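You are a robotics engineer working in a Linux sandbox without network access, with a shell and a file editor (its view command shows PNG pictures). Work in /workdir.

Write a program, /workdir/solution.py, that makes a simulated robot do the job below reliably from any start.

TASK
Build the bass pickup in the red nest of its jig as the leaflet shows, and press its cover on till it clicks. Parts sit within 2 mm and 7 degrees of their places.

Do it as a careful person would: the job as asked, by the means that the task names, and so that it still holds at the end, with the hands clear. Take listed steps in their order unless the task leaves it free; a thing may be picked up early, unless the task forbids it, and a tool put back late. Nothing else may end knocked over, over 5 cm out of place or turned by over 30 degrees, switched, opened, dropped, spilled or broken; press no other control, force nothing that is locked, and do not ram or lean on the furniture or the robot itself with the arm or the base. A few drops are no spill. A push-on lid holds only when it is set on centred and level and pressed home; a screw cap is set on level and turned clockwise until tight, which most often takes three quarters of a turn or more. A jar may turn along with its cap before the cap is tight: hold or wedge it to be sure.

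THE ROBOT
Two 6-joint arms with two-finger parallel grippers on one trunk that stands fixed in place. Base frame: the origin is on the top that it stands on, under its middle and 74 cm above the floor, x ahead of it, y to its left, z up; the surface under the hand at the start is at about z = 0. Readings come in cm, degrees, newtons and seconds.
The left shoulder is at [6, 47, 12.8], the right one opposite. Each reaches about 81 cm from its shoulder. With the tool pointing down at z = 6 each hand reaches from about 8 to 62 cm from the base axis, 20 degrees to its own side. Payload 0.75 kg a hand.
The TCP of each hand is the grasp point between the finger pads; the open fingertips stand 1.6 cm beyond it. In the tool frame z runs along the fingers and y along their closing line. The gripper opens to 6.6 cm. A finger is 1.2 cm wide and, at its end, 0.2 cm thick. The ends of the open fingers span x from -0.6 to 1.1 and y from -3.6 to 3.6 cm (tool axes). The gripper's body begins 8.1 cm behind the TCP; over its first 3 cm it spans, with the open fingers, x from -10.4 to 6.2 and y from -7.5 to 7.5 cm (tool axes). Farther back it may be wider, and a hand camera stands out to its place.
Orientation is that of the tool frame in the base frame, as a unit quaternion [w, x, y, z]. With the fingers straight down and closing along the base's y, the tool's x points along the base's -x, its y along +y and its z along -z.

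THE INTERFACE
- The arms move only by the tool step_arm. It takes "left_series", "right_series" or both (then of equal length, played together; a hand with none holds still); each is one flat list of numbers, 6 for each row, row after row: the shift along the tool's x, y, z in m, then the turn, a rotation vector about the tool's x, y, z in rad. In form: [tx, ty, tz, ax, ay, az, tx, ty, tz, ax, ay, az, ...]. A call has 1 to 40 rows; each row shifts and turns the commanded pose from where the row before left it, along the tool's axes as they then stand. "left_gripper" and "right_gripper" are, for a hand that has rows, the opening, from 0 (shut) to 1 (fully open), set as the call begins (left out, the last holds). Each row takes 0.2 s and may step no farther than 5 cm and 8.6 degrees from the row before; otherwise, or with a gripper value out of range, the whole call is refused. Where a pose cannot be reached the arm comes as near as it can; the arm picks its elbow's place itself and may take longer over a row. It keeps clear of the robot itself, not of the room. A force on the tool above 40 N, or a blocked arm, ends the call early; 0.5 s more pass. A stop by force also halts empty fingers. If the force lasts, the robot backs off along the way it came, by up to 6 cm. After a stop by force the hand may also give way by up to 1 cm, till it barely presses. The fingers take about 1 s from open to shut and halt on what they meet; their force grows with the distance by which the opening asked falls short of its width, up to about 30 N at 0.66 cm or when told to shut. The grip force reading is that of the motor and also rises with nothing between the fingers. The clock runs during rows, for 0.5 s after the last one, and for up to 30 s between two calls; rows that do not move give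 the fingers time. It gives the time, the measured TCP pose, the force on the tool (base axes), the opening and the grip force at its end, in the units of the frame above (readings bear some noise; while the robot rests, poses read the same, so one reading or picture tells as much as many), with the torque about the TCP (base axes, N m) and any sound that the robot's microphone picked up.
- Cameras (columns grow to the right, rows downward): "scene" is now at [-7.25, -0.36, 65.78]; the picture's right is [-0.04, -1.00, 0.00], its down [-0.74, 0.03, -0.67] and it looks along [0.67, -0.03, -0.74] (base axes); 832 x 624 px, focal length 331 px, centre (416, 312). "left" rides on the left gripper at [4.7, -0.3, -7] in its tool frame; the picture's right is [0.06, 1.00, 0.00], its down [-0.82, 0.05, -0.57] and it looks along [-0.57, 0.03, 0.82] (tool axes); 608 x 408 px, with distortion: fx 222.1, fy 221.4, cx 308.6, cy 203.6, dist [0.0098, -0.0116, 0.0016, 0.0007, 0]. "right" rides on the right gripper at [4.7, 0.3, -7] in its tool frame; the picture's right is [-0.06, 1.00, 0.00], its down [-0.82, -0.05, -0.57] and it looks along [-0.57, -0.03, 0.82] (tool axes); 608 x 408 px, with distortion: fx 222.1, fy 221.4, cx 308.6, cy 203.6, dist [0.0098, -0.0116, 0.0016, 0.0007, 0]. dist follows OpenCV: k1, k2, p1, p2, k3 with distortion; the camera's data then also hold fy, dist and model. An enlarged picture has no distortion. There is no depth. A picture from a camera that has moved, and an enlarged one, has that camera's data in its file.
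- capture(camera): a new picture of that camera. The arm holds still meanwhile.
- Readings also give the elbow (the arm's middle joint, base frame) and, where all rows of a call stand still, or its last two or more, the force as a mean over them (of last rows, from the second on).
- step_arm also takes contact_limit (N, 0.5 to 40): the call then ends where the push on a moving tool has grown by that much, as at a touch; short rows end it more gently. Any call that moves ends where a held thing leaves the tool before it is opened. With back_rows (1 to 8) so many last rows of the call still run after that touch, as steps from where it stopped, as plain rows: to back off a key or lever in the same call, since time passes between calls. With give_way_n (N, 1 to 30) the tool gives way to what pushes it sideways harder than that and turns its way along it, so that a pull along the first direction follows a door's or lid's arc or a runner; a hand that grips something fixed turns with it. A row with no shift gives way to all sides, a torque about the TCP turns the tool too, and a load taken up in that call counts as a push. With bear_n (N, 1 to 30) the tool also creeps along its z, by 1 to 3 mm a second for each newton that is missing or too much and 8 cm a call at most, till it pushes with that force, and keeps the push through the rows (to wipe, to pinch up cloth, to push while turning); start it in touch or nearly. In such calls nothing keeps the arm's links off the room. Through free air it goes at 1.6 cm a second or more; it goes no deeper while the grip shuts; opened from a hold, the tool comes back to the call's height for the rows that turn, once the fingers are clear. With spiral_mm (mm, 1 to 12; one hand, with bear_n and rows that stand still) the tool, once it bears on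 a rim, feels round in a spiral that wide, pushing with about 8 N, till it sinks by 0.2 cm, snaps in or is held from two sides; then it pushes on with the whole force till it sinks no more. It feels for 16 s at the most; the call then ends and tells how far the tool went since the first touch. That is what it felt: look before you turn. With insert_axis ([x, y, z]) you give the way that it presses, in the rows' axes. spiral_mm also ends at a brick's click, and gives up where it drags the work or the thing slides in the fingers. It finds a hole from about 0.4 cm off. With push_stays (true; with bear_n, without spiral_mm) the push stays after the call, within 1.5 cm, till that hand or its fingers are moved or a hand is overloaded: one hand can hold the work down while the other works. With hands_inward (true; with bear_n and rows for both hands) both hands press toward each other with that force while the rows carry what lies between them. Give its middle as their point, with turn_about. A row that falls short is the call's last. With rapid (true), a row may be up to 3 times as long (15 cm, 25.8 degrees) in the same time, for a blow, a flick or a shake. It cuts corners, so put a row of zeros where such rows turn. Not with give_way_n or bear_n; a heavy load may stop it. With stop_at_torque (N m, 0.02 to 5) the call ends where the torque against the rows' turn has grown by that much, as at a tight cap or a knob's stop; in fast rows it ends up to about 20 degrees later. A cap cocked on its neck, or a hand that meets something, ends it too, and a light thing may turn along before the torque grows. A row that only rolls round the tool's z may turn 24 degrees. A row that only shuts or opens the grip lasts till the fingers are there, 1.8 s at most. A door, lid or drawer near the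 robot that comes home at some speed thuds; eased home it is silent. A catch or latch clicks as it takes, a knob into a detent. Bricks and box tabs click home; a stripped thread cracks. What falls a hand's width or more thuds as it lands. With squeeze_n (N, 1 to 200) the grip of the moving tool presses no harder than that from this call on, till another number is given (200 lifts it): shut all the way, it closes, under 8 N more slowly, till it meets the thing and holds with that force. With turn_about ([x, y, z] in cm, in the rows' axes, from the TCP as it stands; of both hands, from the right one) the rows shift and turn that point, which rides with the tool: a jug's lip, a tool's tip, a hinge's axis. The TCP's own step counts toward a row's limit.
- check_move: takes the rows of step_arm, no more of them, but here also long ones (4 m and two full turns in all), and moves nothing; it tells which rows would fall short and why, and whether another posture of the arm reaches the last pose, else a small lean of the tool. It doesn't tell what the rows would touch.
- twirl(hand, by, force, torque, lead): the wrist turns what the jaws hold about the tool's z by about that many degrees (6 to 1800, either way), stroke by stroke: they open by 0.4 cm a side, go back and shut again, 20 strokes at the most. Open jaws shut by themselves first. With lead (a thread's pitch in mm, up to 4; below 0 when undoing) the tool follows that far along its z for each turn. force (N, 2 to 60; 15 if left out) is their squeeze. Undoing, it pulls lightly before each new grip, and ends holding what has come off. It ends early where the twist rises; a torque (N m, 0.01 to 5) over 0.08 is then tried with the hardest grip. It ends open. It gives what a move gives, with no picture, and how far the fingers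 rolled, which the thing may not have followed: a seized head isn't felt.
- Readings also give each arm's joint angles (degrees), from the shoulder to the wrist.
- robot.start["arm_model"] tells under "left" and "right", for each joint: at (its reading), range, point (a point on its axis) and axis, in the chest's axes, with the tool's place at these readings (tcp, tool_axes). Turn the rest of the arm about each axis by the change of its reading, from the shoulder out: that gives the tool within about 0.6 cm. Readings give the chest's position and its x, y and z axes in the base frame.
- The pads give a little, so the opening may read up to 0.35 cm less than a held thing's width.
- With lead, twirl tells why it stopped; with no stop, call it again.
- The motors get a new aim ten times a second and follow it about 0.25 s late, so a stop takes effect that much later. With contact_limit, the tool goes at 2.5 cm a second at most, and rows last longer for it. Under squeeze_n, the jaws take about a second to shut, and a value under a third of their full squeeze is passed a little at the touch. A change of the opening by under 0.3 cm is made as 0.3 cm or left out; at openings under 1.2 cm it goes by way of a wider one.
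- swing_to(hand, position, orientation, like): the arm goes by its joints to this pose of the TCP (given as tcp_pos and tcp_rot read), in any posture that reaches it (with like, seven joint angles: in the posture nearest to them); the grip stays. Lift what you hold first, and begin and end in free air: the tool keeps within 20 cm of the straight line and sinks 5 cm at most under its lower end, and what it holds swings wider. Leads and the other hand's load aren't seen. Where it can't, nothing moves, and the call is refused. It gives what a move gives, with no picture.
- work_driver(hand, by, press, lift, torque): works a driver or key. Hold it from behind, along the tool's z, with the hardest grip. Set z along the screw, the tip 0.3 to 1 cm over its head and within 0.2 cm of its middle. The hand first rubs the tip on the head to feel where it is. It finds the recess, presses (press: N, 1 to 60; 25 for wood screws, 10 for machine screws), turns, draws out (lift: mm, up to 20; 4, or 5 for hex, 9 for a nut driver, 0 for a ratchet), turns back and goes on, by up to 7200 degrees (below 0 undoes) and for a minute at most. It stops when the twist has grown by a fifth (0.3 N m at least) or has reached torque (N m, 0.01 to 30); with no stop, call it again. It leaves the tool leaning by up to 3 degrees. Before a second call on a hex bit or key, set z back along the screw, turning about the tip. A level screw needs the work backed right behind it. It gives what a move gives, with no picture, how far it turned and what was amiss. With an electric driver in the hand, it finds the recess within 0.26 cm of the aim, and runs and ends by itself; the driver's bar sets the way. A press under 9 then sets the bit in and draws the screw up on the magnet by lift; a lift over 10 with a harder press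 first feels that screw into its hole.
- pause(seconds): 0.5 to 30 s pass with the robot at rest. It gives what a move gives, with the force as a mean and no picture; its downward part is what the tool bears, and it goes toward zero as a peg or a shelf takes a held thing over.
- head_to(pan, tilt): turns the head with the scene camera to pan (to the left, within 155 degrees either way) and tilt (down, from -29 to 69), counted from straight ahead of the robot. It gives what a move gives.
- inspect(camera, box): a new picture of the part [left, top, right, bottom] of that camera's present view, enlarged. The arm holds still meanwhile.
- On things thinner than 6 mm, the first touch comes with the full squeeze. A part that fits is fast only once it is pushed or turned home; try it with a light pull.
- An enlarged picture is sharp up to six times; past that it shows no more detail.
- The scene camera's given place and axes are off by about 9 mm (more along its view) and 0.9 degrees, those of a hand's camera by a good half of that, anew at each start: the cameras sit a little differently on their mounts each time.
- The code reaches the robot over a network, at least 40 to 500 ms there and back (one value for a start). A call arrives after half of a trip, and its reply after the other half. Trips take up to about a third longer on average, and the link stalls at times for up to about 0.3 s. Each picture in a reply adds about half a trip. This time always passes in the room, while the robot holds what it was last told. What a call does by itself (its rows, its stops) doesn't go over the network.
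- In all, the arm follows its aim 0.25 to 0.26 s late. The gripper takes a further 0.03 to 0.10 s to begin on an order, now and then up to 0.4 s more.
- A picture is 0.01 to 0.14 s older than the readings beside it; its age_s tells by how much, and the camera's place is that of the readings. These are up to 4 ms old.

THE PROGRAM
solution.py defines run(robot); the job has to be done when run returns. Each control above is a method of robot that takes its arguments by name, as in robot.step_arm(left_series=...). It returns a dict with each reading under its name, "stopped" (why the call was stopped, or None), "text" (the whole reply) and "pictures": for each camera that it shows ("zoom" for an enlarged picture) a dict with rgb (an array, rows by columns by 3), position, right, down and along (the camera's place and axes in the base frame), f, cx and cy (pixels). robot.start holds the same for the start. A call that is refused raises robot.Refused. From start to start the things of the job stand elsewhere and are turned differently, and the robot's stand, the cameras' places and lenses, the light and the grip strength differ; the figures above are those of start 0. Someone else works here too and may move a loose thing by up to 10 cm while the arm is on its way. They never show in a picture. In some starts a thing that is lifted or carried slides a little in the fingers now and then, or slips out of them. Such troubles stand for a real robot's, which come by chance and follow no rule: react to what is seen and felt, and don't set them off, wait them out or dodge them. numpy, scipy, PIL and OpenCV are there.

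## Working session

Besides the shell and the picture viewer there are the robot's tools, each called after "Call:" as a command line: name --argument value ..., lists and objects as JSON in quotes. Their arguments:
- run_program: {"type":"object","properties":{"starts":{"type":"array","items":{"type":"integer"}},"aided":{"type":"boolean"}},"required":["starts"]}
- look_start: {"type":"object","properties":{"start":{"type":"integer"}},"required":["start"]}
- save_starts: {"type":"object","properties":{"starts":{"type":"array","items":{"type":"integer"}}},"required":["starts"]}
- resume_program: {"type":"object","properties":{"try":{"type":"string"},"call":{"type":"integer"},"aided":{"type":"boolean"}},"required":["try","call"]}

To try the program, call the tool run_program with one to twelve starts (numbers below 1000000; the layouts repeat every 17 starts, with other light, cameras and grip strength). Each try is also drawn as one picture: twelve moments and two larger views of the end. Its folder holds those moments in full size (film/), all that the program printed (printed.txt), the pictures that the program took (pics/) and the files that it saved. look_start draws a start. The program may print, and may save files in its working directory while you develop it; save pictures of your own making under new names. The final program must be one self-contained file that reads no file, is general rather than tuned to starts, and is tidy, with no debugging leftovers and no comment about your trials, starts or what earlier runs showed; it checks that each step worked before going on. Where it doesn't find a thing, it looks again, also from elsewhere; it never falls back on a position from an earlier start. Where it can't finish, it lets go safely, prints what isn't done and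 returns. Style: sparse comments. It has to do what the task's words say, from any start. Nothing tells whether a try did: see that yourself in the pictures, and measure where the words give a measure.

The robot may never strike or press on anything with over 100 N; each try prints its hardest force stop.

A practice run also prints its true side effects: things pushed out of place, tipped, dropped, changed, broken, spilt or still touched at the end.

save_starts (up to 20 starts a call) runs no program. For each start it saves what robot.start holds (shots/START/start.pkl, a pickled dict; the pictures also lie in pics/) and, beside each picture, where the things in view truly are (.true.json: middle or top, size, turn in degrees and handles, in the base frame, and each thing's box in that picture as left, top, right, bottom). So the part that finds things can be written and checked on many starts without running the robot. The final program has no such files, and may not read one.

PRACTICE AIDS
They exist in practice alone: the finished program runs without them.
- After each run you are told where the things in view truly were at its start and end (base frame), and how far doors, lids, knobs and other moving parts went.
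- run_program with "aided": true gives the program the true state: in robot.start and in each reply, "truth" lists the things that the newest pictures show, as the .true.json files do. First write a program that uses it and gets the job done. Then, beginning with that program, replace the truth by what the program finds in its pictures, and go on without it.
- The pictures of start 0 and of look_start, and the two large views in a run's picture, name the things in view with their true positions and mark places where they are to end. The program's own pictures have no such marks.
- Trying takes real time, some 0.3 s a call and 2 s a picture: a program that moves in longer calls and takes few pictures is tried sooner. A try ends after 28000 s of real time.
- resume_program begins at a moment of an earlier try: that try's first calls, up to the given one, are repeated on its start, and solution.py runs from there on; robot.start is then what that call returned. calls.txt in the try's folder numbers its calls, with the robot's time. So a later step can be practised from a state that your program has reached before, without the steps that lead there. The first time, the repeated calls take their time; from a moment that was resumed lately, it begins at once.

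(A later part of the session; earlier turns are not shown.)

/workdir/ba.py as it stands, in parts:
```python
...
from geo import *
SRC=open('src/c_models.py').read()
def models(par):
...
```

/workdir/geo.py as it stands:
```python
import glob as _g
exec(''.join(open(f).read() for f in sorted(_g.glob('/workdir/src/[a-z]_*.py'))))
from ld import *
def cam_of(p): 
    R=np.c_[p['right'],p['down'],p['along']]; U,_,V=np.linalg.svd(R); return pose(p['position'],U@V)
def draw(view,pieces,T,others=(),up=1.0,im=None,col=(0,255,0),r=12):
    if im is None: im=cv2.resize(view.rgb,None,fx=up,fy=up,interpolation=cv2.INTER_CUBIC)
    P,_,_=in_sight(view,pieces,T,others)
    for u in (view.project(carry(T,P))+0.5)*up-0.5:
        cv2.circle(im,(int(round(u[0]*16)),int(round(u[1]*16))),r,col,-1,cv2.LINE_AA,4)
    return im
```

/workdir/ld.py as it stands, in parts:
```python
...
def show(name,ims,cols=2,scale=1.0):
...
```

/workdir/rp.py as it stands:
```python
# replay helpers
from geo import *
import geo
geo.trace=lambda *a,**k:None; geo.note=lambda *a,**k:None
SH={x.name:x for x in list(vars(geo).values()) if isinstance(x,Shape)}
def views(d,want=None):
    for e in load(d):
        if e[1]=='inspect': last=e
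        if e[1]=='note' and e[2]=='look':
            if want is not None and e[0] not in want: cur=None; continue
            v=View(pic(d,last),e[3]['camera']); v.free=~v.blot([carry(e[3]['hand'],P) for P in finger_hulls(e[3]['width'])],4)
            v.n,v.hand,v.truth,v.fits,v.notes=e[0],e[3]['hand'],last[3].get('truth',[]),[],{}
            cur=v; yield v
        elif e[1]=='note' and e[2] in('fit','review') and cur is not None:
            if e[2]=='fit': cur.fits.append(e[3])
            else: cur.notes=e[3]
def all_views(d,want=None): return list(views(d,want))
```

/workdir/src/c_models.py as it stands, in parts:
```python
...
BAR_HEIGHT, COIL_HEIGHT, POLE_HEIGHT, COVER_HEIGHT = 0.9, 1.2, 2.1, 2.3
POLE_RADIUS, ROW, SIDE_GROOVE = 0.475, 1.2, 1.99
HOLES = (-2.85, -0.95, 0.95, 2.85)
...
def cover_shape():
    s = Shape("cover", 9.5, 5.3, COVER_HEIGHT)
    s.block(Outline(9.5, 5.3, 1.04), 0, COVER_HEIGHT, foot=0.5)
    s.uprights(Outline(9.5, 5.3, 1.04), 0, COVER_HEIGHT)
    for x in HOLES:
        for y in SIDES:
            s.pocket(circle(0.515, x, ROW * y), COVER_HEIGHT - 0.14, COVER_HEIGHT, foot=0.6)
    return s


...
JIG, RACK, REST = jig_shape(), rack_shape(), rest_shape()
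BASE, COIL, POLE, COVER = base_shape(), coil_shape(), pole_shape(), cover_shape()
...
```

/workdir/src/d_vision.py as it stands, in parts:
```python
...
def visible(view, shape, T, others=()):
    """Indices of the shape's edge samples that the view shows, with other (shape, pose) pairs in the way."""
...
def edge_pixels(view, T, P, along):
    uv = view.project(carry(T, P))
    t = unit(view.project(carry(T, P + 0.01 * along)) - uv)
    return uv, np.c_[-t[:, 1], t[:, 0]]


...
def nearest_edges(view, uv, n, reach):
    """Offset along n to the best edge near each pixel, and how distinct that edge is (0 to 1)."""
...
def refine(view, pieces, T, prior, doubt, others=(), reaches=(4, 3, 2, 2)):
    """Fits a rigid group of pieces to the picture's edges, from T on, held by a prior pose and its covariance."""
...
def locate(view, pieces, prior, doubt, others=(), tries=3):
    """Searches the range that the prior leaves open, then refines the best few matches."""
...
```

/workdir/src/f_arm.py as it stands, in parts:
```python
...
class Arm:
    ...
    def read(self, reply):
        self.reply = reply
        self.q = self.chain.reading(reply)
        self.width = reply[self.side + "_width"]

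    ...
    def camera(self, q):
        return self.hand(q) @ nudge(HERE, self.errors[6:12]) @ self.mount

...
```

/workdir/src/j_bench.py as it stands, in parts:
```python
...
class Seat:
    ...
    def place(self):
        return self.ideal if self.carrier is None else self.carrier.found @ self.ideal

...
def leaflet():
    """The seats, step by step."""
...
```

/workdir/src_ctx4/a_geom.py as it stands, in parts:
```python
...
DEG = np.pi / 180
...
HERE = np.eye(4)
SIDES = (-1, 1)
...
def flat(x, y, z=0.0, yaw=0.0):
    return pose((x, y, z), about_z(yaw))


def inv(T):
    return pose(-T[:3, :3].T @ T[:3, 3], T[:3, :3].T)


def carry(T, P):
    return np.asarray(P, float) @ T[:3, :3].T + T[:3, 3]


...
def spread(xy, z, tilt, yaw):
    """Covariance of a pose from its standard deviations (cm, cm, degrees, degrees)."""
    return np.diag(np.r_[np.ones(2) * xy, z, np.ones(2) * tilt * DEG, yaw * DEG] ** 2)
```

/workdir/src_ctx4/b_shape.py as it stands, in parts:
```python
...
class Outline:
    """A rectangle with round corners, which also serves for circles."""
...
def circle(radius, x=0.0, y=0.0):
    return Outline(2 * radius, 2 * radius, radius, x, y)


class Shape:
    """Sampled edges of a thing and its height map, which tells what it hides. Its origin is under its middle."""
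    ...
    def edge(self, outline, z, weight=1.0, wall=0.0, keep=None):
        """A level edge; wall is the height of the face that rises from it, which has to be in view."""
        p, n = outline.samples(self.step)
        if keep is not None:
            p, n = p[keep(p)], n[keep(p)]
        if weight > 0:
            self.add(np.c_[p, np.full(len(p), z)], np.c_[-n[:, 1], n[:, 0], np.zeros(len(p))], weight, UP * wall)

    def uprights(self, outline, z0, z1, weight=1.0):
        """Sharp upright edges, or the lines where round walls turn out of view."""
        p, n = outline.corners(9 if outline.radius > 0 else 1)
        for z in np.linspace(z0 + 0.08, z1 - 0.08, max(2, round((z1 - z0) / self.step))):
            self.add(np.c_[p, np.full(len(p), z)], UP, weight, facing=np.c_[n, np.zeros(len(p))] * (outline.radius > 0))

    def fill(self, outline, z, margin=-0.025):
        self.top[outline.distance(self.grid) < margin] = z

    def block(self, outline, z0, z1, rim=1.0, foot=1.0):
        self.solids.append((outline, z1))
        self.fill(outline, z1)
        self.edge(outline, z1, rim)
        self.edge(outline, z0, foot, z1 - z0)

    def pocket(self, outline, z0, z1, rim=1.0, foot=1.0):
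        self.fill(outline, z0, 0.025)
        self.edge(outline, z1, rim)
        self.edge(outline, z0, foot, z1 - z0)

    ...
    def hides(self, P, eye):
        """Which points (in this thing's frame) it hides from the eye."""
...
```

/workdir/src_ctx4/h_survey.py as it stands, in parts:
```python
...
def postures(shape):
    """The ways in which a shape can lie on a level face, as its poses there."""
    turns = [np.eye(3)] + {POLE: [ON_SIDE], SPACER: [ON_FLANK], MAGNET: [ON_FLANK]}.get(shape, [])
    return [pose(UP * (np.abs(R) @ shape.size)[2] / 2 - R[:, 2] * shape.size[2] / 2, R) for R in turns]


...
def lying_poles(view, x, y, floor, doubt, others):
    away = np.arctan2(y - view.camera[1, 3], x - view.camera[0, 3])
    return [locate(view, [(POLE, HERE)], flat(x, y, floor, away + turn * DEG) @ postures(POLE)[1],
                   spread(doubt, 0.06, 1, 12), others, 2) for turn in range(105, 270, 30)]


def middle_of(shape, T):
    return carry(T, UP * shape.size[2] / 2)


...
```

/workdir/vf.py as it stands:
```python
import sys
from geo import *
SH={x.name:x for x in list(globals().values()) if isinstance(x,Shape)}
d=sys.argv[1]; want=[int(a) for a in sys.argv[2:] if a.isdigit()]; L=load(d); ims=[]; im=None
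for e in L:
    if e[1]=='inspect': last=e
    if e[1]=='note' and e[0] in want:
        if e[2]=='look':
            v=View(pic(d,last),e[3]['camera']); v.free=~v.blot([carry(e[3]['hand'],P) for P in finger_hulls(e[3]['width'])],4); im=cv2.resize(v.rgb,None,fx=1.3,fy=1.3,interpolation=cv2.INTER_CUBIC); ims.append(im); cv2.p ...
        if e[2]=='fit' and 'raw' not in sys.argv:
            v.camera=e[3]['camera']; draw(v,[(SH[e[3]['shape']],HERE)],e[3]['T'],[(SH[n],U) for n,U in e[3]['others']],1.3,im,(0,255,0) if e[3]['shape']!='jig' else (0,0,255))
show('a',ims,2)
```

View /workdir/v/a.png

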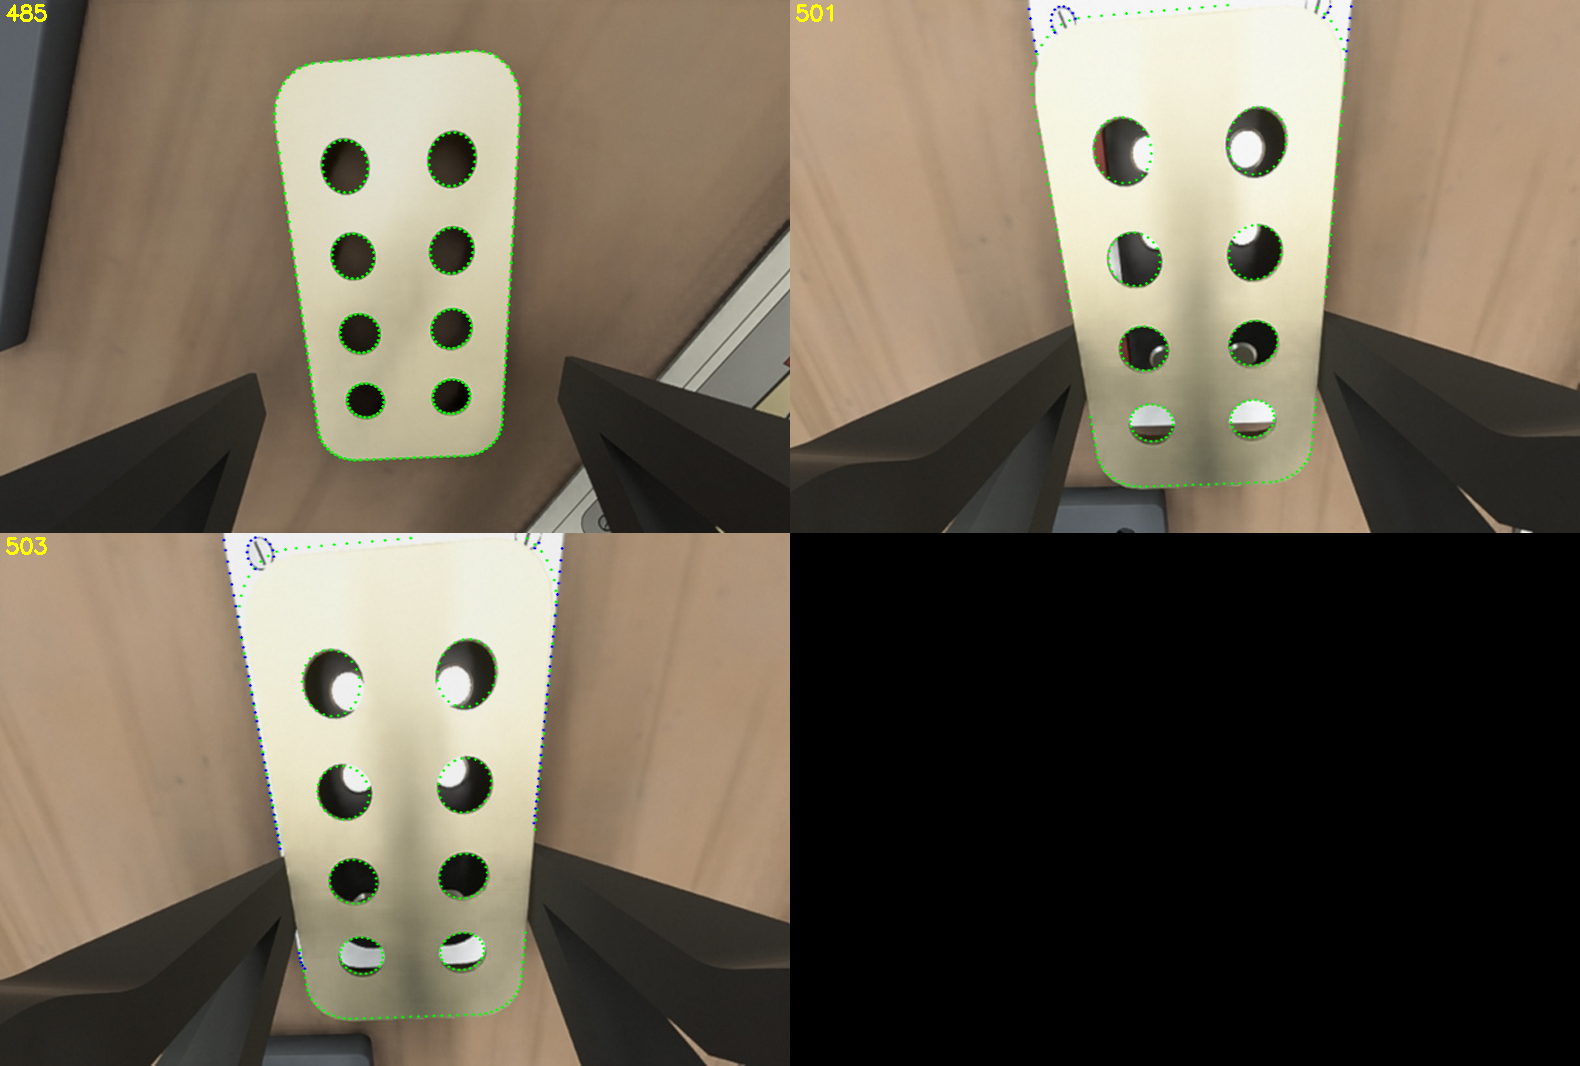

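```bash
cd /workdir && cat > t10.py <<'E'
from rp import *
V=[]
for d,w in (('runs/016_start2',(485,487,501,503)),('runs/016_start4',(479,481,493,495,512,523,555,557)),('runs/016_start0',(601,603,611,613))):
    for v in all_views(d,w):
        f=[f for f in v.fits if f['shape']=='cover'][-1]; v.camera=f['camera']; V.append((v,f))
def mk(r,t,L=9.5,W=5.3,R=1.04,foot=0.6,hx=1.0,row=1.2):
    s = Shape("cover", 9.6, 5.4, COVER_HEIGHT)
    s.block(Outline(L,W,R), 0, COVER_HEIGHT, foot=0.5)
    s.uprights(Outline(L,W,R), 0, COVER_HEIGHT)
    for x in HOLES:
        for y in SIDES:
            s.pocket(circle(r, x*hx, row * y), COVER_HEIGHT - t, COVER_HEIGHT, foot=foot)
    return s
def ev(**k):
    s=mk(**k); sc=[refine(v,[(s,HERE)],f['T'],f['T'],spread(.2,.2,3,2),(),(6,4,3,3,2,2)).score for v,f in V]; print(k,np.round(np.mean(sc),3),np.round(sc,2))
for r in (.515,.53,.54,.55,.565): ev(r=r,t=.14,foot=0)
for t in (.06,.1,.14,.2): ev(r=.54,t=t)
for L in (9.44,9.47,9.5,9.53): ev(r=.54,t=.14,foot=0,L=L)
for W in (5.24,5.27,5.3,5.33): ev(r=.54,t=.14,foot=0,W=W)
for R in (.96,1.0,1.08): ev(r=.54,t=.14,foot=0,R=R)
E
python3 t10.py
```

```text
{'r': 0.515, 't': 0.14, 'foot': 0} 0.67 [0.79 0.72 0.57 0.55 0.77 0.7  0.65 0.62 0.73 0.65 0.67 0.64 0.75 0.68 0.61 0.61]
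{'r': 0.53, 't': 0.14, 'foot': 0} 0.762 [0.92 0.87 0.67 0.62 0.88 0.8  0.7  0.66 0.87 0.7  0.7  0.68 0.92 0.85 0.67 0.7 ]
{'r': 0.54, 't': 0.14, 'foot': 0} 0.81 [0.93 0.9  0.73 0.68 0.9  0.84 0.73 0.75 0.91 0.74 0.74 0.73 0.97 0.93 0.7  0.75]
{'r': 0.55, 't': 0.14, 'foot': 0} 0.798 [0.85 0.83 0.71 0.67 0.84 0.81 0.77 0.8  0.88 0.77 0.77 0.77 0.94 0.91 0.69 0.75]
{'r': 0.565, 't': 0.14, 'foot': 0} 0.667 [0.67 0.65 0.57 0.53 0.67 0.66 0.7  0.69 0.71 0.7  0.69 0.68 0.77 0.74 0.61 0.63]
{'r': 0.54, 't': 0.06} 0.81 [0.93 0.9  0.73 0.68 0.9  0.84 0.73 0.75 0.91 0.74 0.74 0.73 0.97 0.93 0.7  0.75]
{'r': 0.54, 't': 0.1} 0.81 [0.93 0.9  0.73 0.68 0.9  0.84 0.73 0.75 0.91 0.74 0.74 0.73 0.97 0.93 0.7  0.75]
{'r': 0.54, 't': 0.14} 0.81 [0.93 0.9  0.73 0.68 0.9  0.84 0.73 0.75 0.91 0.74 0.74 0.73 0.97 0.93 0.7  0.75]
{'r': 0.54, 't': 0.2} 0.803 [0.93 0.9  0.73 0.68 0.9  0.83 0.71 0.73 0.91 0.72 0.72 0.72 0.97 0.93 0.7  0.75]
{'r': 0.54, 't': 0.14, 'foot': 0, 'L': 9.44} 0.776 [0.85 0.83 0.7  0.67 0.84 0.78 0.72 0.73 0.85 0.74 0.74 0.72 0.93 0.87 0.71 0.73]
{'r': 0.54, 't': 0.14, 'foot': 0, 'L': 9.47} 0.798 [0.9  0.87 0.72 0.69 0.88 0.82 0.73 0.75 0.89 0.74 0.73 0.72 0.96 0.92 0.71 0.75]
{'r': 0.54, 't': 0.14, 'foot': 0, 'L': 9.5} 0.81 [0.93 0.9  0.73 0.68 0.9  0.84 0.73 0.75 0.91 0.74 0.74 0.73 0.97 0.93 0.7  0.75]
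{'r': 0.54, 't': 0.14, 'foot': 0, 'L': 9.53} 0.799 [0.93 0.89 0.72 0.65 0.89 0.83 0.72 0.74 0.91 0.73 0.74 0.74 0.96 0.92 0.7  0.74]
{'r': 0.54, 't': 0.14, 'foot': 0, 'W': 5.24} 0.813 [0.84 0.85 0.72 0.7  0.86 0.85 0.82 0.82 0.87 0.83 0.82 0.81 0.89 0.87 0.7  0.75]
{'r': 0.54, 't': 0.14, 'foot': 0, 'W': 5.27} 0.836 [0.91 0.91 0.75 0.71 0.91 0.88 0.79 0.81 0.92 0.81 0.81 0.8  0.96 0.94 0.69 0.77]
{'r': 0.54, 't': 0.14, 'foot': 0, 'W': 5.3} 0.81 [0.93 0.9  0.73 0.68 0.9  0.84 0.73 0.75 0.91 0.74 0.74 0.73 0.97 0.93 0.7  0.75]
{'r': 0.54, 't': 0.14, 'foot': 0, 'W': 5.33} 0.746 [0.88 0.82 0.67 0.67 0.84 0.74 0.64 0.66 0.85 0.65 0.65 0.66 0.93 0.85 0.71 0.69]
{'r': 0.54, 't': 0.14, 'foot': 0, 'R': 0.96} 0.764 [0.89 0.85 0.7  0.65 0.85 0.78 0.69 0.7  0.86 0.69 0.7  0.7  0.93 0.88 0.68 0.71]
{'r': 0.54, 't': 0.14, 'foot': 0, 'R': 1.0} 0.793 [0.92 0.89 0.71 0.66 0.89 0.81 0.71 0.73 0.9  0.73 0.73 0.72 0.96 0.91 0.69 0.73]
{'r': 0.54, 't': 0.14, 'foot': 0, 'R': 1.08} 0.805 [0.92 0.89 0.72 0.69 0.89 0.84 0.73 0.75 0.91 0.73 0.74 0.73 0.96 0.93 0.7  0.75]
```

```bash
cd /workdir && python3 - <<'E'
import re
p='src/c_models.py'; s=open(p).read()
s=s.replace('''    s.block(Outline(9.5, 5.3, 1.04), 0, COVER_HEIGHT, foot=0.5)
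    s.uprights(Outline(9.5, 5.3, 1.04), 0, COVER_HEIGHT)''','''    s.block(Outline(9.5, 5.28, 1.05), 0, COVER_HEIGHT, foot=0.5)
    s.uprights(Outline(9.5, 5.28, 1.05), 0, COVER_HEIGHT)''').replace("circle(0.515, x, ROW * y), COVER_HEIGHT - 0.14, COVER_HEIGHT, foot=0.6)","circle(0.542, x, ROW * y), COVER_HEIGHT - 0.14, COVER_HEIGHT, foot=0)")
open(p,'w').write(s)
E
cat > t10.py <<'E'
from rp import *
import collections
res=collections.defaultdict(list)
for d in sorted(glob.glob('runs/016_*')):
    for v in all_views(d):
        if not v.notes: continue
        v.camera=v.notes['camera']; J=v.notes['J']; steps=leaflet(); seats=[s for st in steps for s in st]
        for s,f in zip(seats,v.notes['found']): s.found=f
        nxt=[st for st in steps if any(s.found is None for s in st)][0]
        for s in seats:
            if s.found is None and s not in nxt: continue
            rest=[(JIG,J)]+[(o.shape,J@o.found) for o in seats if o.found is not None and o is not s]
            prior=J@(s.place() if s.found is None else s.found)
            a=locate(v,[(s.shape,HERE)],prior,spread(0.04,0.01,0.1,0.5),rest)
            b=locate(v,[(s.shape,HERE)],prior,spread(0.15,0.25,3,2),rest) if s.found is None else a
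            stage=nxt[0].shape.name[:4]
            res[s.shape.name,s.found is not None,stage if s.found is not None else ''].append((a.score,b.score,a.count))
for k in sorted(res):
    A=np.array(res[k]); print(k,len(A),'snug',A[:,0].min().round(2),np.median(A[:,0]).round(2),A[:,0].max().round(2),'free max',A[:,1].max().round(2),'count',A[:,2].min(),A[:,2].max())
E
python3 t10.py
```

```text
('base plate', True, 'coil') 8 snug 0.73 0.77 0.79 free max 0.79 count 307.0 405.0
('base plate', True, 'cove') 3 snug 0.6 0.66 0.75 free max 0.75 count 210.0 214.0
('base plate', True, 'magn') 4 snug 0.79 0.82 0.84 free max 0.84 count 624.0 666.0
('base plate', True, 'pole') 27 snug 0.51 0.67 0.79 free max 0.79 count 186.0 215.0
('base plate', True, 'spac') 8 snug 0.71 0.76 0.82 free max 0.82 count 490.0 595.0
('coil', False, '') 12 snug 0.21 0.26 0.36 free max 0.48 count 294.0 297.0
('coil', True, 'coil') 4 snug 0.85 0.87 0.89 free max 0.89 count 295.0 297.0
('coil', True, 'cove') 6 snug 0.82 0.86 0.89 free max 0.89 count 208.0 262.0
('coil', True, 'pole') 54 snug 0.75 0.87 0.92 free max 0.92 count 209.0 296.0
('cover', False, '') 3 snug 0.24 0.26 0.34 free max 0.47 count 399.0 409.0
('magnet', False, '') 4 snug 0.1 0.11 0.12 free max 0.9 count 145.0 146.0
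('magnet', True, 'coil') 8 snug 0.88 0.91 0.94 free max 0.94 count 79.0 146.0
('magnet', True, 'cove') 3 snug 0.0 0.0 0.0 free max 0.0 count 0.0 0.0
('magnet', True, 'pole') 27 snug 0.0 0.0 0.0 free max 0.0 count 0.0 4.0
('magnet', True, 'spac') 8 snug 0.92 0.93 0.94 free max 0.94 count 143.0 146.0
('pole piece', False, '') 129 snug 0.45 0.49 0.62 free max 0.75 count 103.0 124.0
('pole piece', True, 'cove') 24 snug 0.83 0.85 0.87 free max 0.87 count 109.0 125.0
('pole piece', True, 'pole') 87 snug 0.78 0.86 0.92 free max 0.92 count 104.0 125.0
('spacer', False, '') 12 snug 0.39 0.49 0.6 free max 0.94 count 122.0 178.0
('spacer', True, 'coil') 16 snug 0.0 0.9 0.94 free max 0.94 count 0.0 124.0
('spacer', True, 'cove') 6 snug 0.0 0.45 0.94 free max 0.94 count 0.0 14.0
('spacer', True, 'pole') 54 snug 0.0 0.0 0.93 free max 0.93 count 0.0 14.0
('spacer', True, 'spac') 4 snug 0.9 0.92 0.95 free max 0.95 count 122.0 124.0
```

```bash
cd /workdir && cat >> src/d_vision.py <<'E'


def shine_through(view, shape, T, others):
    """The share of the edges that a thing at T would hide, and that show nevertheless."""
    shown, total = 0.0, 3.0
    for k, (other, U) in enumerate(others):
        i = visible(view, other, U, others[:k] + others[k + 1:])
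        i = i[shape.hides(carry(inv(T) @ U, other.P[i]), carry(inv(T), view.camera[:3, 3]))]
        if len(i):
            offset, distinct = nearest_edges(view, *edge_pixels(view, U, other.P[i], other.along[i]), 2)
            shown, total = shown + other.weight[i] @ (distinct * np.exp(-offset ** 2 / 2)), total + other.weight[i].sum()
    return shown / total
E
cat > t10.py <<'E'
from rp import *
import collections
res=collections.defaultdict(list)
for d in sorted(glob.glob('runs/016_*')):
    for v in all_views(d):
        if not v.notes: continue
        v.camera=v.notes['camera']; J=v.notes['J']; steps=leaflet(); seats=[s for st in steps for s in st]
        for s,f in zip(seats,v.notes['found']): s.found=f
        nxt=[st for st in steps if any(s.found is None for s in st)][0]
        for s in seats:
            if s.found is None and s not in nxt: continue
            rest=[(JIG,J)]+[(o.shape,J@o.found) for o in seats if o.found is not None and o is not s]
            prior=J@(s.place() if s.found is None else s.found)
            a=locate(v,[(s.shape,HERE)],prior,spread(0.04,0.01,0.1,0.5),rest)
            if a.count<60: continue
            res[s.shape.name,s.found is not None].append((a.score,shine_through(v,s.shape,a.T,rest)))
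for k in sorted(res):
    A=np.array(res[k]); print(k,len(A),'snug',np.percentile(A[:,0],[0,50,100]),'through',np.percentile(A[:,1],[0,50,100]),'diff',np.percentile(A[:,0]-A[:,1],[0,50,100]))
E
python3 t10.py
```

```text
('base plate', True) 50 snug [0.51 0.74 0.84] through [0.11 0.36 0.67] diff [-0.12  0.29  0.69]
('coil', False) 12 snug [0.21 0.26 0.36] through [0.85 0.89 0.92] diff [-0.7  -0.64 -0.51]
('coil', True) 64 snug [0.75 0.87 0.92] through [0.1  0.2  0.33] diff [0.58 0.66 0.75]
('cover', False) 3 snug [0.24 0.26 0.34] through [0.73 0.81 0.86] diff [-0.56 -0.52 -0.47]
('magnet', False) 4 snug [0.1  0.11 0.12] through [0.89 0.9  0.9 ] diff [-0.8  -0.79 -0.78]
('magnet', True) 16 snug [0.88 0.93 0.94] through [0.05 0.09 0.29] diff [0.61 0.85 0.89]
('pole piece', False) 129 snug [0.45 0.49 0.62] through [0.32 0.66 0.74] diff [-0.29 -0.16  0.21]
('pole piece', True) 111 snug [0.78 0.86 0.92] through [0.01 0.07 0.32] diff [0.53 0.79 0.88]
('spacer', False) 12 snug [0.39 0.49 0.6 ] through [0.7  0.76 0.92] diff [-0.53 -0.27 -0.11]
('spacer', True) 16 snug [0.89 0.92 0.95] through [0.03 0.26 0.49] diff [0.41 0.68 0.89]
```

```bash
cd /workdir && grep -h -B3 -A12 "SLID" runs/016_start0/trace.txt | grep -v "  sink\|  trim\|measure\|sight jig" | cut -c1-220 | head -30;  grep -h -B6 -A8 "SLID" runs/016_start2/trace.txt | grep -v "  sink\|  trim\|measure\|sight jig" | cut -c1-220; grep -h "in hand" runs/016_start0/trace.txt | cut -c1-200 | head -24
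```

```text
 150  at grasp [-0.03  0.14 -0.27  1.09  0.52  0.32]
 151  gripped 2.28 12.90 [ 0.17 -0.18  0.11  1.06  0.5   0.32]
 152  travel 0.63 3 6.30
 154   in hand 0.53 234 [ 0.5   0.05 -3.01  0.06  0.12  0.03] | 0.84 231 [-0.39 -4.52  0.12] SLID TRUE wound coil [0.3, 0.19, -0.12] tilt 1
 156   in hand 0.82 232 [-0.14 -0.01 -0.18  0.04 -0.08 -0.01] | 0.82 232 [-0.92 -1.5  -0.13]  TRUE wound coil [0.32, 0.18, -0.17] tilt 1
 160  sunk coil 0.89 0.00 [ 0.38 -1.05  8.9  -0.06  0.11  0.1 ]
 162   in hand 0.81 233 [-0.13  0.   -0.26  0.03 -0.25 -0.03] | 0.81 233 [-0.83 -1.46 -0.34]  TRUE wound coil [0.34, 0.16, -0.18] tilt 0
 148  at grasp [ 0.48 -0.02 -0.17  0.13  0.26  0.16]
 149  gripped 5.92 12.30 [ 0.58 -0.01  0.02  0.15  0.25  0.16]
 150  travel 0.63 3 6.30
 153   in hand 0.53 150 [-1.14 -0.15 -4.78  0.07 -3.19 -0.1 ] | 0.70 173 [-2.71 -7.77 -3.36] SLID TRUE maple spacer [-0.44, -0.23, 0.5] tilt 0
 157  set down -0.43
 159 MOVE spacer left 0.14 [19.5  2.9  0. ] [36.1  3.3] G [0.  0.4 0.  0. ] 1.50
 160  travel 0.63 3 21.99
 162  sight spacer 0.96 128 0.97 [-1.96  0.63 -0.21  0.18  0.09  0.35]
 162  sight spacer 0.97 128 0.18 [-2.04  0.62 -0.33  0.32  0.53  0.36]
  61   in hand 0.87 460 [-0.09 -0.07  0.04  0.08 -0.02  0.  ] | 0.88 460 [-0.05  0.1  -0.12]  TRUE pickup base plate [0.33, 0.28, -0.05] tilt 0
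  63   in hand 0.87 462 [-0.05 -0.09  0.03  0.1  -0.02 -0.  ] | 0.87 462 [-0.01  0.1  -0.13]  TRUE pickup base plate [0.26, 0.24, -0.03] tilt 0
  85   in hand 0.86 96 [ 0.01 -0.05  0.06  0.08 -0.24  0.17] | 0.91 94 [1.12 2.54 0.59]  TRUE bar magnet [0.34, 0.3, 0.13] tilt 1
  87   in hand 0.85 91 [ 0.08 -0.19  0.01  0.1   0.1  -0.13] | 0.90 80 [ 3.16  4.81 -1.41]  TRUE bar magnet [0.25, 0.28, 0.09] tilt 0
 108   in hand 0.85 62 [-0.55  0.06  0.19 -0.03 -0.03  0.16] | 0.86 62 [-0.51  0.27 -0.24]  TRUE maple spacer [0.35, 0.33, 0.07] tilt 0
 110   in hand 0.92 62 [-0.59  0.01  0.22  0.05 -0.03  0.11] | 0.89 59 [ 0.1  -1.51 -5.72]  TRUE maple spacer [0.3, 0.32, 0.02] tilt 0
 134   in hand 0.85 69 [ 0.02 -0.13  0.01 -0.16  0.16 -0.17] | 0.90 69 [ 0.04 -0.4   4.81]  TRUE maple spacer [0.31, 0.32, 0.04] tilt 1
 136   in hand 0.86 66 [ 0.02 -0.14  0.01 -0.17  0.15 -0.21] | 0.93 67 [-0.17 -1.12  4.51]  TRUE maple spacer [0.33, 0.34, -0.03] tilt 0
 154   in hand 0.53 234 [ 0.5   0.05 -3.01  0.06  0.12  0.03] | 0.84 231 [-0.39 -4.52  0.12] SLID TRUE wound coil [0.3, 0.19, -0.12] tilt 1
 156   in hand 0.82 232 [-0.14 -0.01 -0.18  0.04 -0.08 -0.01] | 0.82 232 [-0.92 -1.5  -0.13]  TRUE wound coil [0.32, 0.18, -0.17] tilt 1
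 162   in hand 0.81 233 [-0.13  0.   -0.26  0.03 -0.25 -0.03] | 0.81 233 [-0.83 -1.46 -0.34]  TRUE wound coil [0.34, 0.16, -0.18] tilt 0
 172   in hand 0.81 233 [-0.13 -0.02 -0.27  0.04 -0.31  0.01] | 0.80 233 [-0.9  -1.55 -0.41]  TRUE wound coil [0.25, 0.21, -0.13] tilt 1
 194   in hand 0.77 232 [ 0.15 -0.   -0.04 -0.01  0.02  0.11] | 0.79 231 [-0.55 -0.98  0.62]  TRUE wound coil [0.31, 0.21, -0.07] tilt 0
 196   in hand 0.74 231 [ 0.13 -0.04 -0.03  0.    0.02  0.07] | 0.72 230 [-0.21 -0.61  0.54]  TRUE wound coil [0.32, 0.27, -0.03] tilt 0
 206   in hand 0.74 233 [ 0.13  0.01 -0.17 -0.01 -0.02  0.13] | 0.74 233 [-0.05 -0.52  0.08]  TRUE wound coil [0.34, 0.21, -0.0] tilt 0
 213   in hand 0.75 233 [-0.02  0.01 -0.14  0.01  0.1   0.14] | 0.72 232 [-0.07 -0.46  0.09]  TRUE wound coil [0.27, 0.24, -0.08] tilt 0
 233   in hand 0.87 74 [-0.56 -0.09  0.21 -0.02  0.04 -0.  ] | 0.90 72 [0.24 1.55 0.36]  TRUE pole piece [0.36, 0.36, 0.02] tilt 1
 235   in hand 0.84 69 [-0.55 -0.07  0.2   0.05  0.04  0.  ] | 0.87 69 [0.31 1.63 0.39]  TRUE pole piece [0.31, 0.28, 0.04] tilt 0
 244   in hand 0.85 70 [-0.34  0.01  0.47  0.11  0.08  0.  ] | 0.86 70 [0.3  1.55 0.3 ]  TRUE pole piece [0.38, 0.36, -0.04] tilt 1
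 268   in hand 0.92 77 [-0.07 -0.14  0.05 -0.24 -0.02  0.  ] | 0.94 77 [ 0.08  0.31 -0.09]  TRUE pole piece [0.3, 0.32, 0.06] tilt 0
 270   in hand 0.84 72 [-0.08 -0.16  0.07 -0.06 -0.01  0.  ] | 0.86 73 [ 0.1   0.26 -0.22]  TRUE pole piece [0.31, 0.31, 0.04] tilt 1
 276   in hand 0.89 75 [-0.06 -0.08  0.17 -0.02  0.02  0.  ] | 0.89 75 [0.16 0.55 0.07]  TRUE pole piece [0.28, 0.28, -0.0] tilt 0
 282   in hand 0.86 73 [-0.01 -0.07  0.15 -0.12 -0.08  0.  ] | 0.87 73 [ 0.03  0.18 -0.21]  TRUE pole piece [0.27, 0.27, 0.01] tilt 1
 306   in hand 0.83 81 [-0.68 -0.08  0.16 -0.03 -0.07  0.  ] | 0.87 83 [-1.48 -1.15 -0.48]  TRUE pole piece [0.26, 0.3, 0.06] tilt 0
```

```bash
cd /workdir && python3 vf.py runs/016_start2 153 && cp v/a.png v/b.png && python3 vf.py runs/016_start2 153 raw && python3 -c "
import cv2,numpy as np
a=cv2.imread('v/a.png');b=cv2.imread('v/b.png');w=a.shape[1]//2
cv2.imwrite('v/a.png',np.hstack([a[:,:w],b[:,:w]]))"
```

```text
(no output)
```

View /workdir/v/a.png

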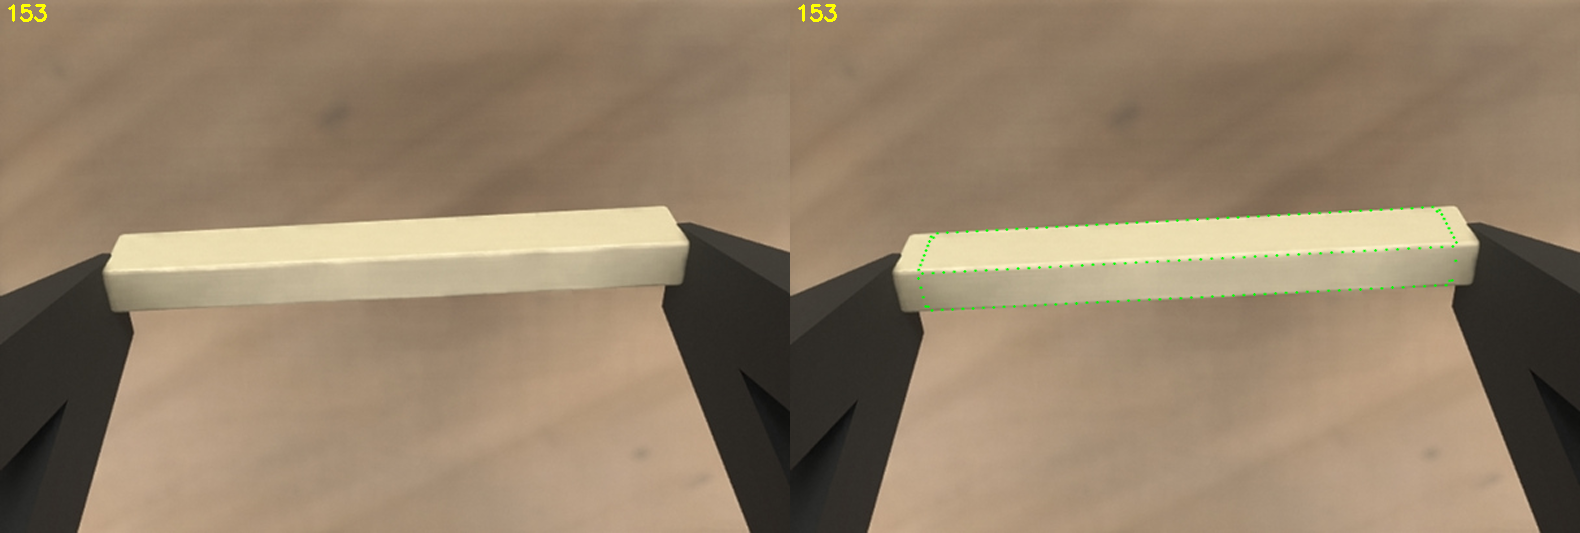

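```bash
cd /workdir && cat > t10.py <<'E'
from rp import *
ims=[]
for v in all_views('runs/016_start10',(284,294,304)):
    f=v.fits[0]; v.camera=f['camera']; oth=[(SH[n],U) for n,U in f['others']]
    fs=lying_poles(v,*f['prior'][:2,3],0,0.5,oth); print([round(a.score,2) for a in fs],[a.count for a in fs],[g['score'] for g in v.fits])
    b=max(fs,key=lambda a:a.merit); ims+=[cv2.resize(v.rgb,None,fx=1.3,fy=1.3),draw(v,[(POLE,HERE)],b.T,oth,1.3)]
    print(middle_of(POLE,b.T),[t for t in v.truth if 'pole' in t['name'] and t.get('tilt',0)>40])
show('a',ims[:4],2)
E
python3 t10.py
```

```text
[np.float64(0.37), np.float64(0.33), np.float64(0.37), np.float64(0.38), np.float64(0.21), np.float64(0.37)] [148, 147, 160, 160, 154, 148] [np.float64(0.34055628063126125), np.float64(0.32362002102746845)]
[ 41.46 -12.04   0.46] [{'name': 'pole piece', 'centre': [41.5, -12.4, 0.5], 'size': [1.0, 0.9, 2.1], 'yaw': 73.0, 'tilt': 90, 'foot_top_z': [-0.2, 1.1]}]
[np.float64(0.36), np.float64(0.52), np.float64(0.55), np.float64(0.36), np.float64(0.18), np.float64(0.38)] [147, 147, 157, 161, 155, 147] [np.float64(0.3030368413203574), np.float64(0.2872992908282501)]
[ 41.39 -12.25   0.52] [{'name': 'pole piece', 'centre': [41.5, -12.4, 0.5], 'size': [1.0, 0.9, 2.1], 'yaw': 73.0, 'tilt': 90, 'foot_top_z': [-0.2, 1.1]}]
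[np.float64(0.36), np.float64(0.47), np.float64(0.54), np.float64(0.35), np.float64(0.22), np.float64(0.37)] [149, 147, 165, 164, 139, 148] [np.float64(0.3512336212252713), np.float64(0.38443732364684235)]
[ 41.41 -12.26   0.51] [{'name': 'pole piece', 'centre': [41.5, -12.4, 0.5], 'size': [1.0, 0.9, 2.1], 'yaw': 73.0, 'tilt': 90, 'foot_top_z': [-0.2, 1.1]}]
```

View /workdir/v/a.png

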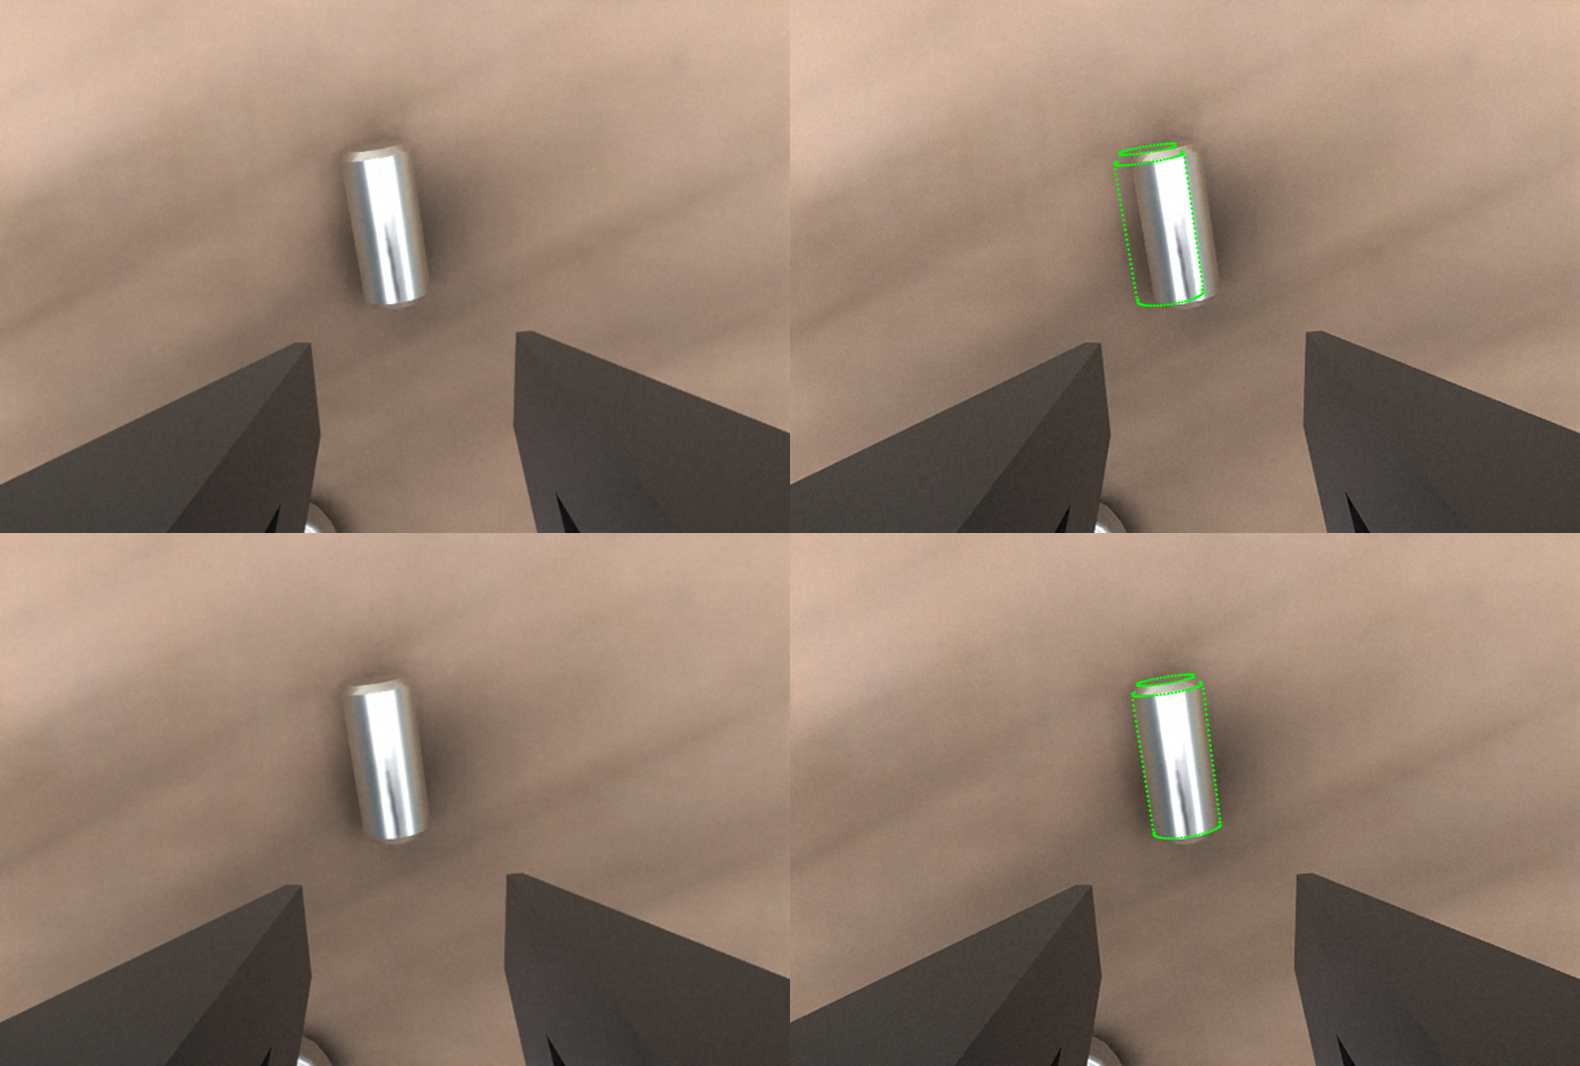

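```bash
cd /workdir && cat > t10.py <<'E'
from rp import *
import time
def mk(bottom,wu):
    s = Shape("pole piece", 0.95, 0.95, POLE_HEIGHT, 0.07)
    s.solids.append((circle(POLE_RADIUS), POLE_HEIGHT))
    s.fill(circle(POLE_RADIUS), POLE_HEIGHT - 0.1)
    s.fill(circle(0.39), POLE_HEIGHT)
    s.edge(circle(0.39), POLE_HEIGHT)
    s.edge(circle(POLE_RADIUS), POLE_HEIGHT - 0.115)
    s.edge(circle(POLE_RADIUS), 0.115, 0.6, 1.9)
    s.uprights(circle(POLE_RADIUS), 0.1, POLE_HEIGHT - 0.1, wu)
    return s
VV=all_views('runs/016_start10',(284,294,304,314))
for wu,tries,dxy in ((.6,2,.5),(.6,6,.5),(.6,12,.5),(1,6,.5),(.6,6,.25)):
  S=mk(0,wu); out=[]; t0=time.time()
  for v in VV:
    f=v.fits[0]; v.camera=f['camera']; oth=[(SH[n],U) for n,U in f['others']]; x,y=f['prior'][:2,3]
    away = np.arctan2(y - v.camera[1, 3], x - v.camera[0, 3])
    fs=[locate(v, [(S, HERE)], flat(x, y, 0, away + turn * DEG) @ postures(POLE)[1], spread(dxy, 0.06, 1, 12), oth, tries) for turn in range(105, 270, 30)]
    b=max(fs,key=lambda a:a.merit); c=locate(v,[(S,HERE)],b.T,spread(.12,.04,1,3),oth,8)
    out.append((round(b.score,2),*middle_of(POLE,b.T)[:2].round(2),'>',round(c.score,2),*middle_of(POLE,c.T)[:2].round(2)))
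  print(wu,tries,dxy,round(time.time()-t0,1),[' '.join(map(str,o)) for o in out])
E
python3 t10.py; grep -h "sight pole" runs/016_*/trace.txt | awk '{print $5}' | sort -n | awk '{a[NR]=$1} END{for(i=1;i<=NR;i+=4) printf "%s ",a[i]; print ""}'; grep -A12 "MOVE pole.* 55\|MOVE pole.* 54" runs/016_start0/trace.txt | cut -c1-150 | head -20
```

```text
0.6 2 0.5 0.9 ['0.38 41.46 -12.04 > 0.56 41.39 -12.27', '0.55 41.39 -12.25 > 0.56 41.39 -12.25', '0.54 41.41 -12.26 > 0.55 41.41 -12.26', '0.56 41.41 -12.25 > 0.58 41.41 -12.25']
0.6 6 0.5 1.4 ['0.54 41.4 -12.27 > 0.56 41.4 -12.27', '0.55 41.39 -12.25 > 0.56 41.39 -12.25', '0.54 41.41 -12.26 > 0.55 41.41 -12.26', '0.56 41.41 -12.25 > 0.58 41.41 -12.25']
0.6 12 0.5 2.3 ['0.54 41.4 -12.27 > 0.56 41.4 -12.27', '0.55 41.39 -12.25 > 0.56 41.39 -12.25', '0.54 41.41 -12.26 > 0.55 41.41 -12.26', '0.56 41.41 -12.25 > 0.58 41.41 -12.25']
1 6 0.5 1.4 ['0.57 41.39 -12.27 > 0.58 41.4 -12.27', '0.58 41.39 -12.25 > 0.59 41.39 -12.25', '0.58 41.41 -12.26 > 0.58 41.41 -12.26', '0.59 41.41 -12.25 > 0.62 41.41 -12.25']
0.6 6 0.25 1.4 ['0.54 41.4 -12.27 > 0.56 41.4 -12.27', '0.55 41.39 -12.25 > 0.56 41.39 -12.25', '0.54 41.41 -12.26 > 0.55 41.41 -12.26', '0.57 41.41 -12.25 > 0.57 41.41 -12.25']
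0.29 0.33 0.64 0.69 0.72 0.73 0.73 0.74 0.76 0.77 0.79 0.80 0.81 0.81 0.81 0.83 0.84 0.85 0.85 0.86 0.87 0.87 0.88 0.89 0.90 
 451 MOVE pole piece right 4.90 [61.9 -4.9  0. ] [32.7 15.5] G [-0.1  1.9 54.7  0. ] 1.95
 452  travel 0.63 3 22.17
 454  sight pole piece 0.64 178 17.08 [-0.79 -2.83 -2.41 -0.83  0.44 -0.05]
 454  sight pole piece 0.66 177 0.74 [-0.86 -2.96 -2.39 -1.05  0.56  0.73]
 456  sight pole piece 0.64 172 1.44 [ 0.18  0.56  0.41 -0.19  0.04  0.01]
 457   trim 1 [ 0.02  0.64  1.8  -0.14 -0.24 -0.12]
 458   sink 0.70 0.57 [ 0.38 -0.82]
 459   sink 0.42 0.18 [-0.01 -0.48]
 460   sink 0.24 0.26 [-0.5   0.47]
 460   trim 0 [ 0.5  -0.47  0.19  0.55 -0.14  0.27]
 460  at grasp [-0.5   0.47 -0.19 -0.55  0.14 -0.27]
 461  gripped 0.84 15.50 [-0.59  0.22 -0.49 -0.7   0.02 -0.16]
 462  travel 1.30 3 13.00
```

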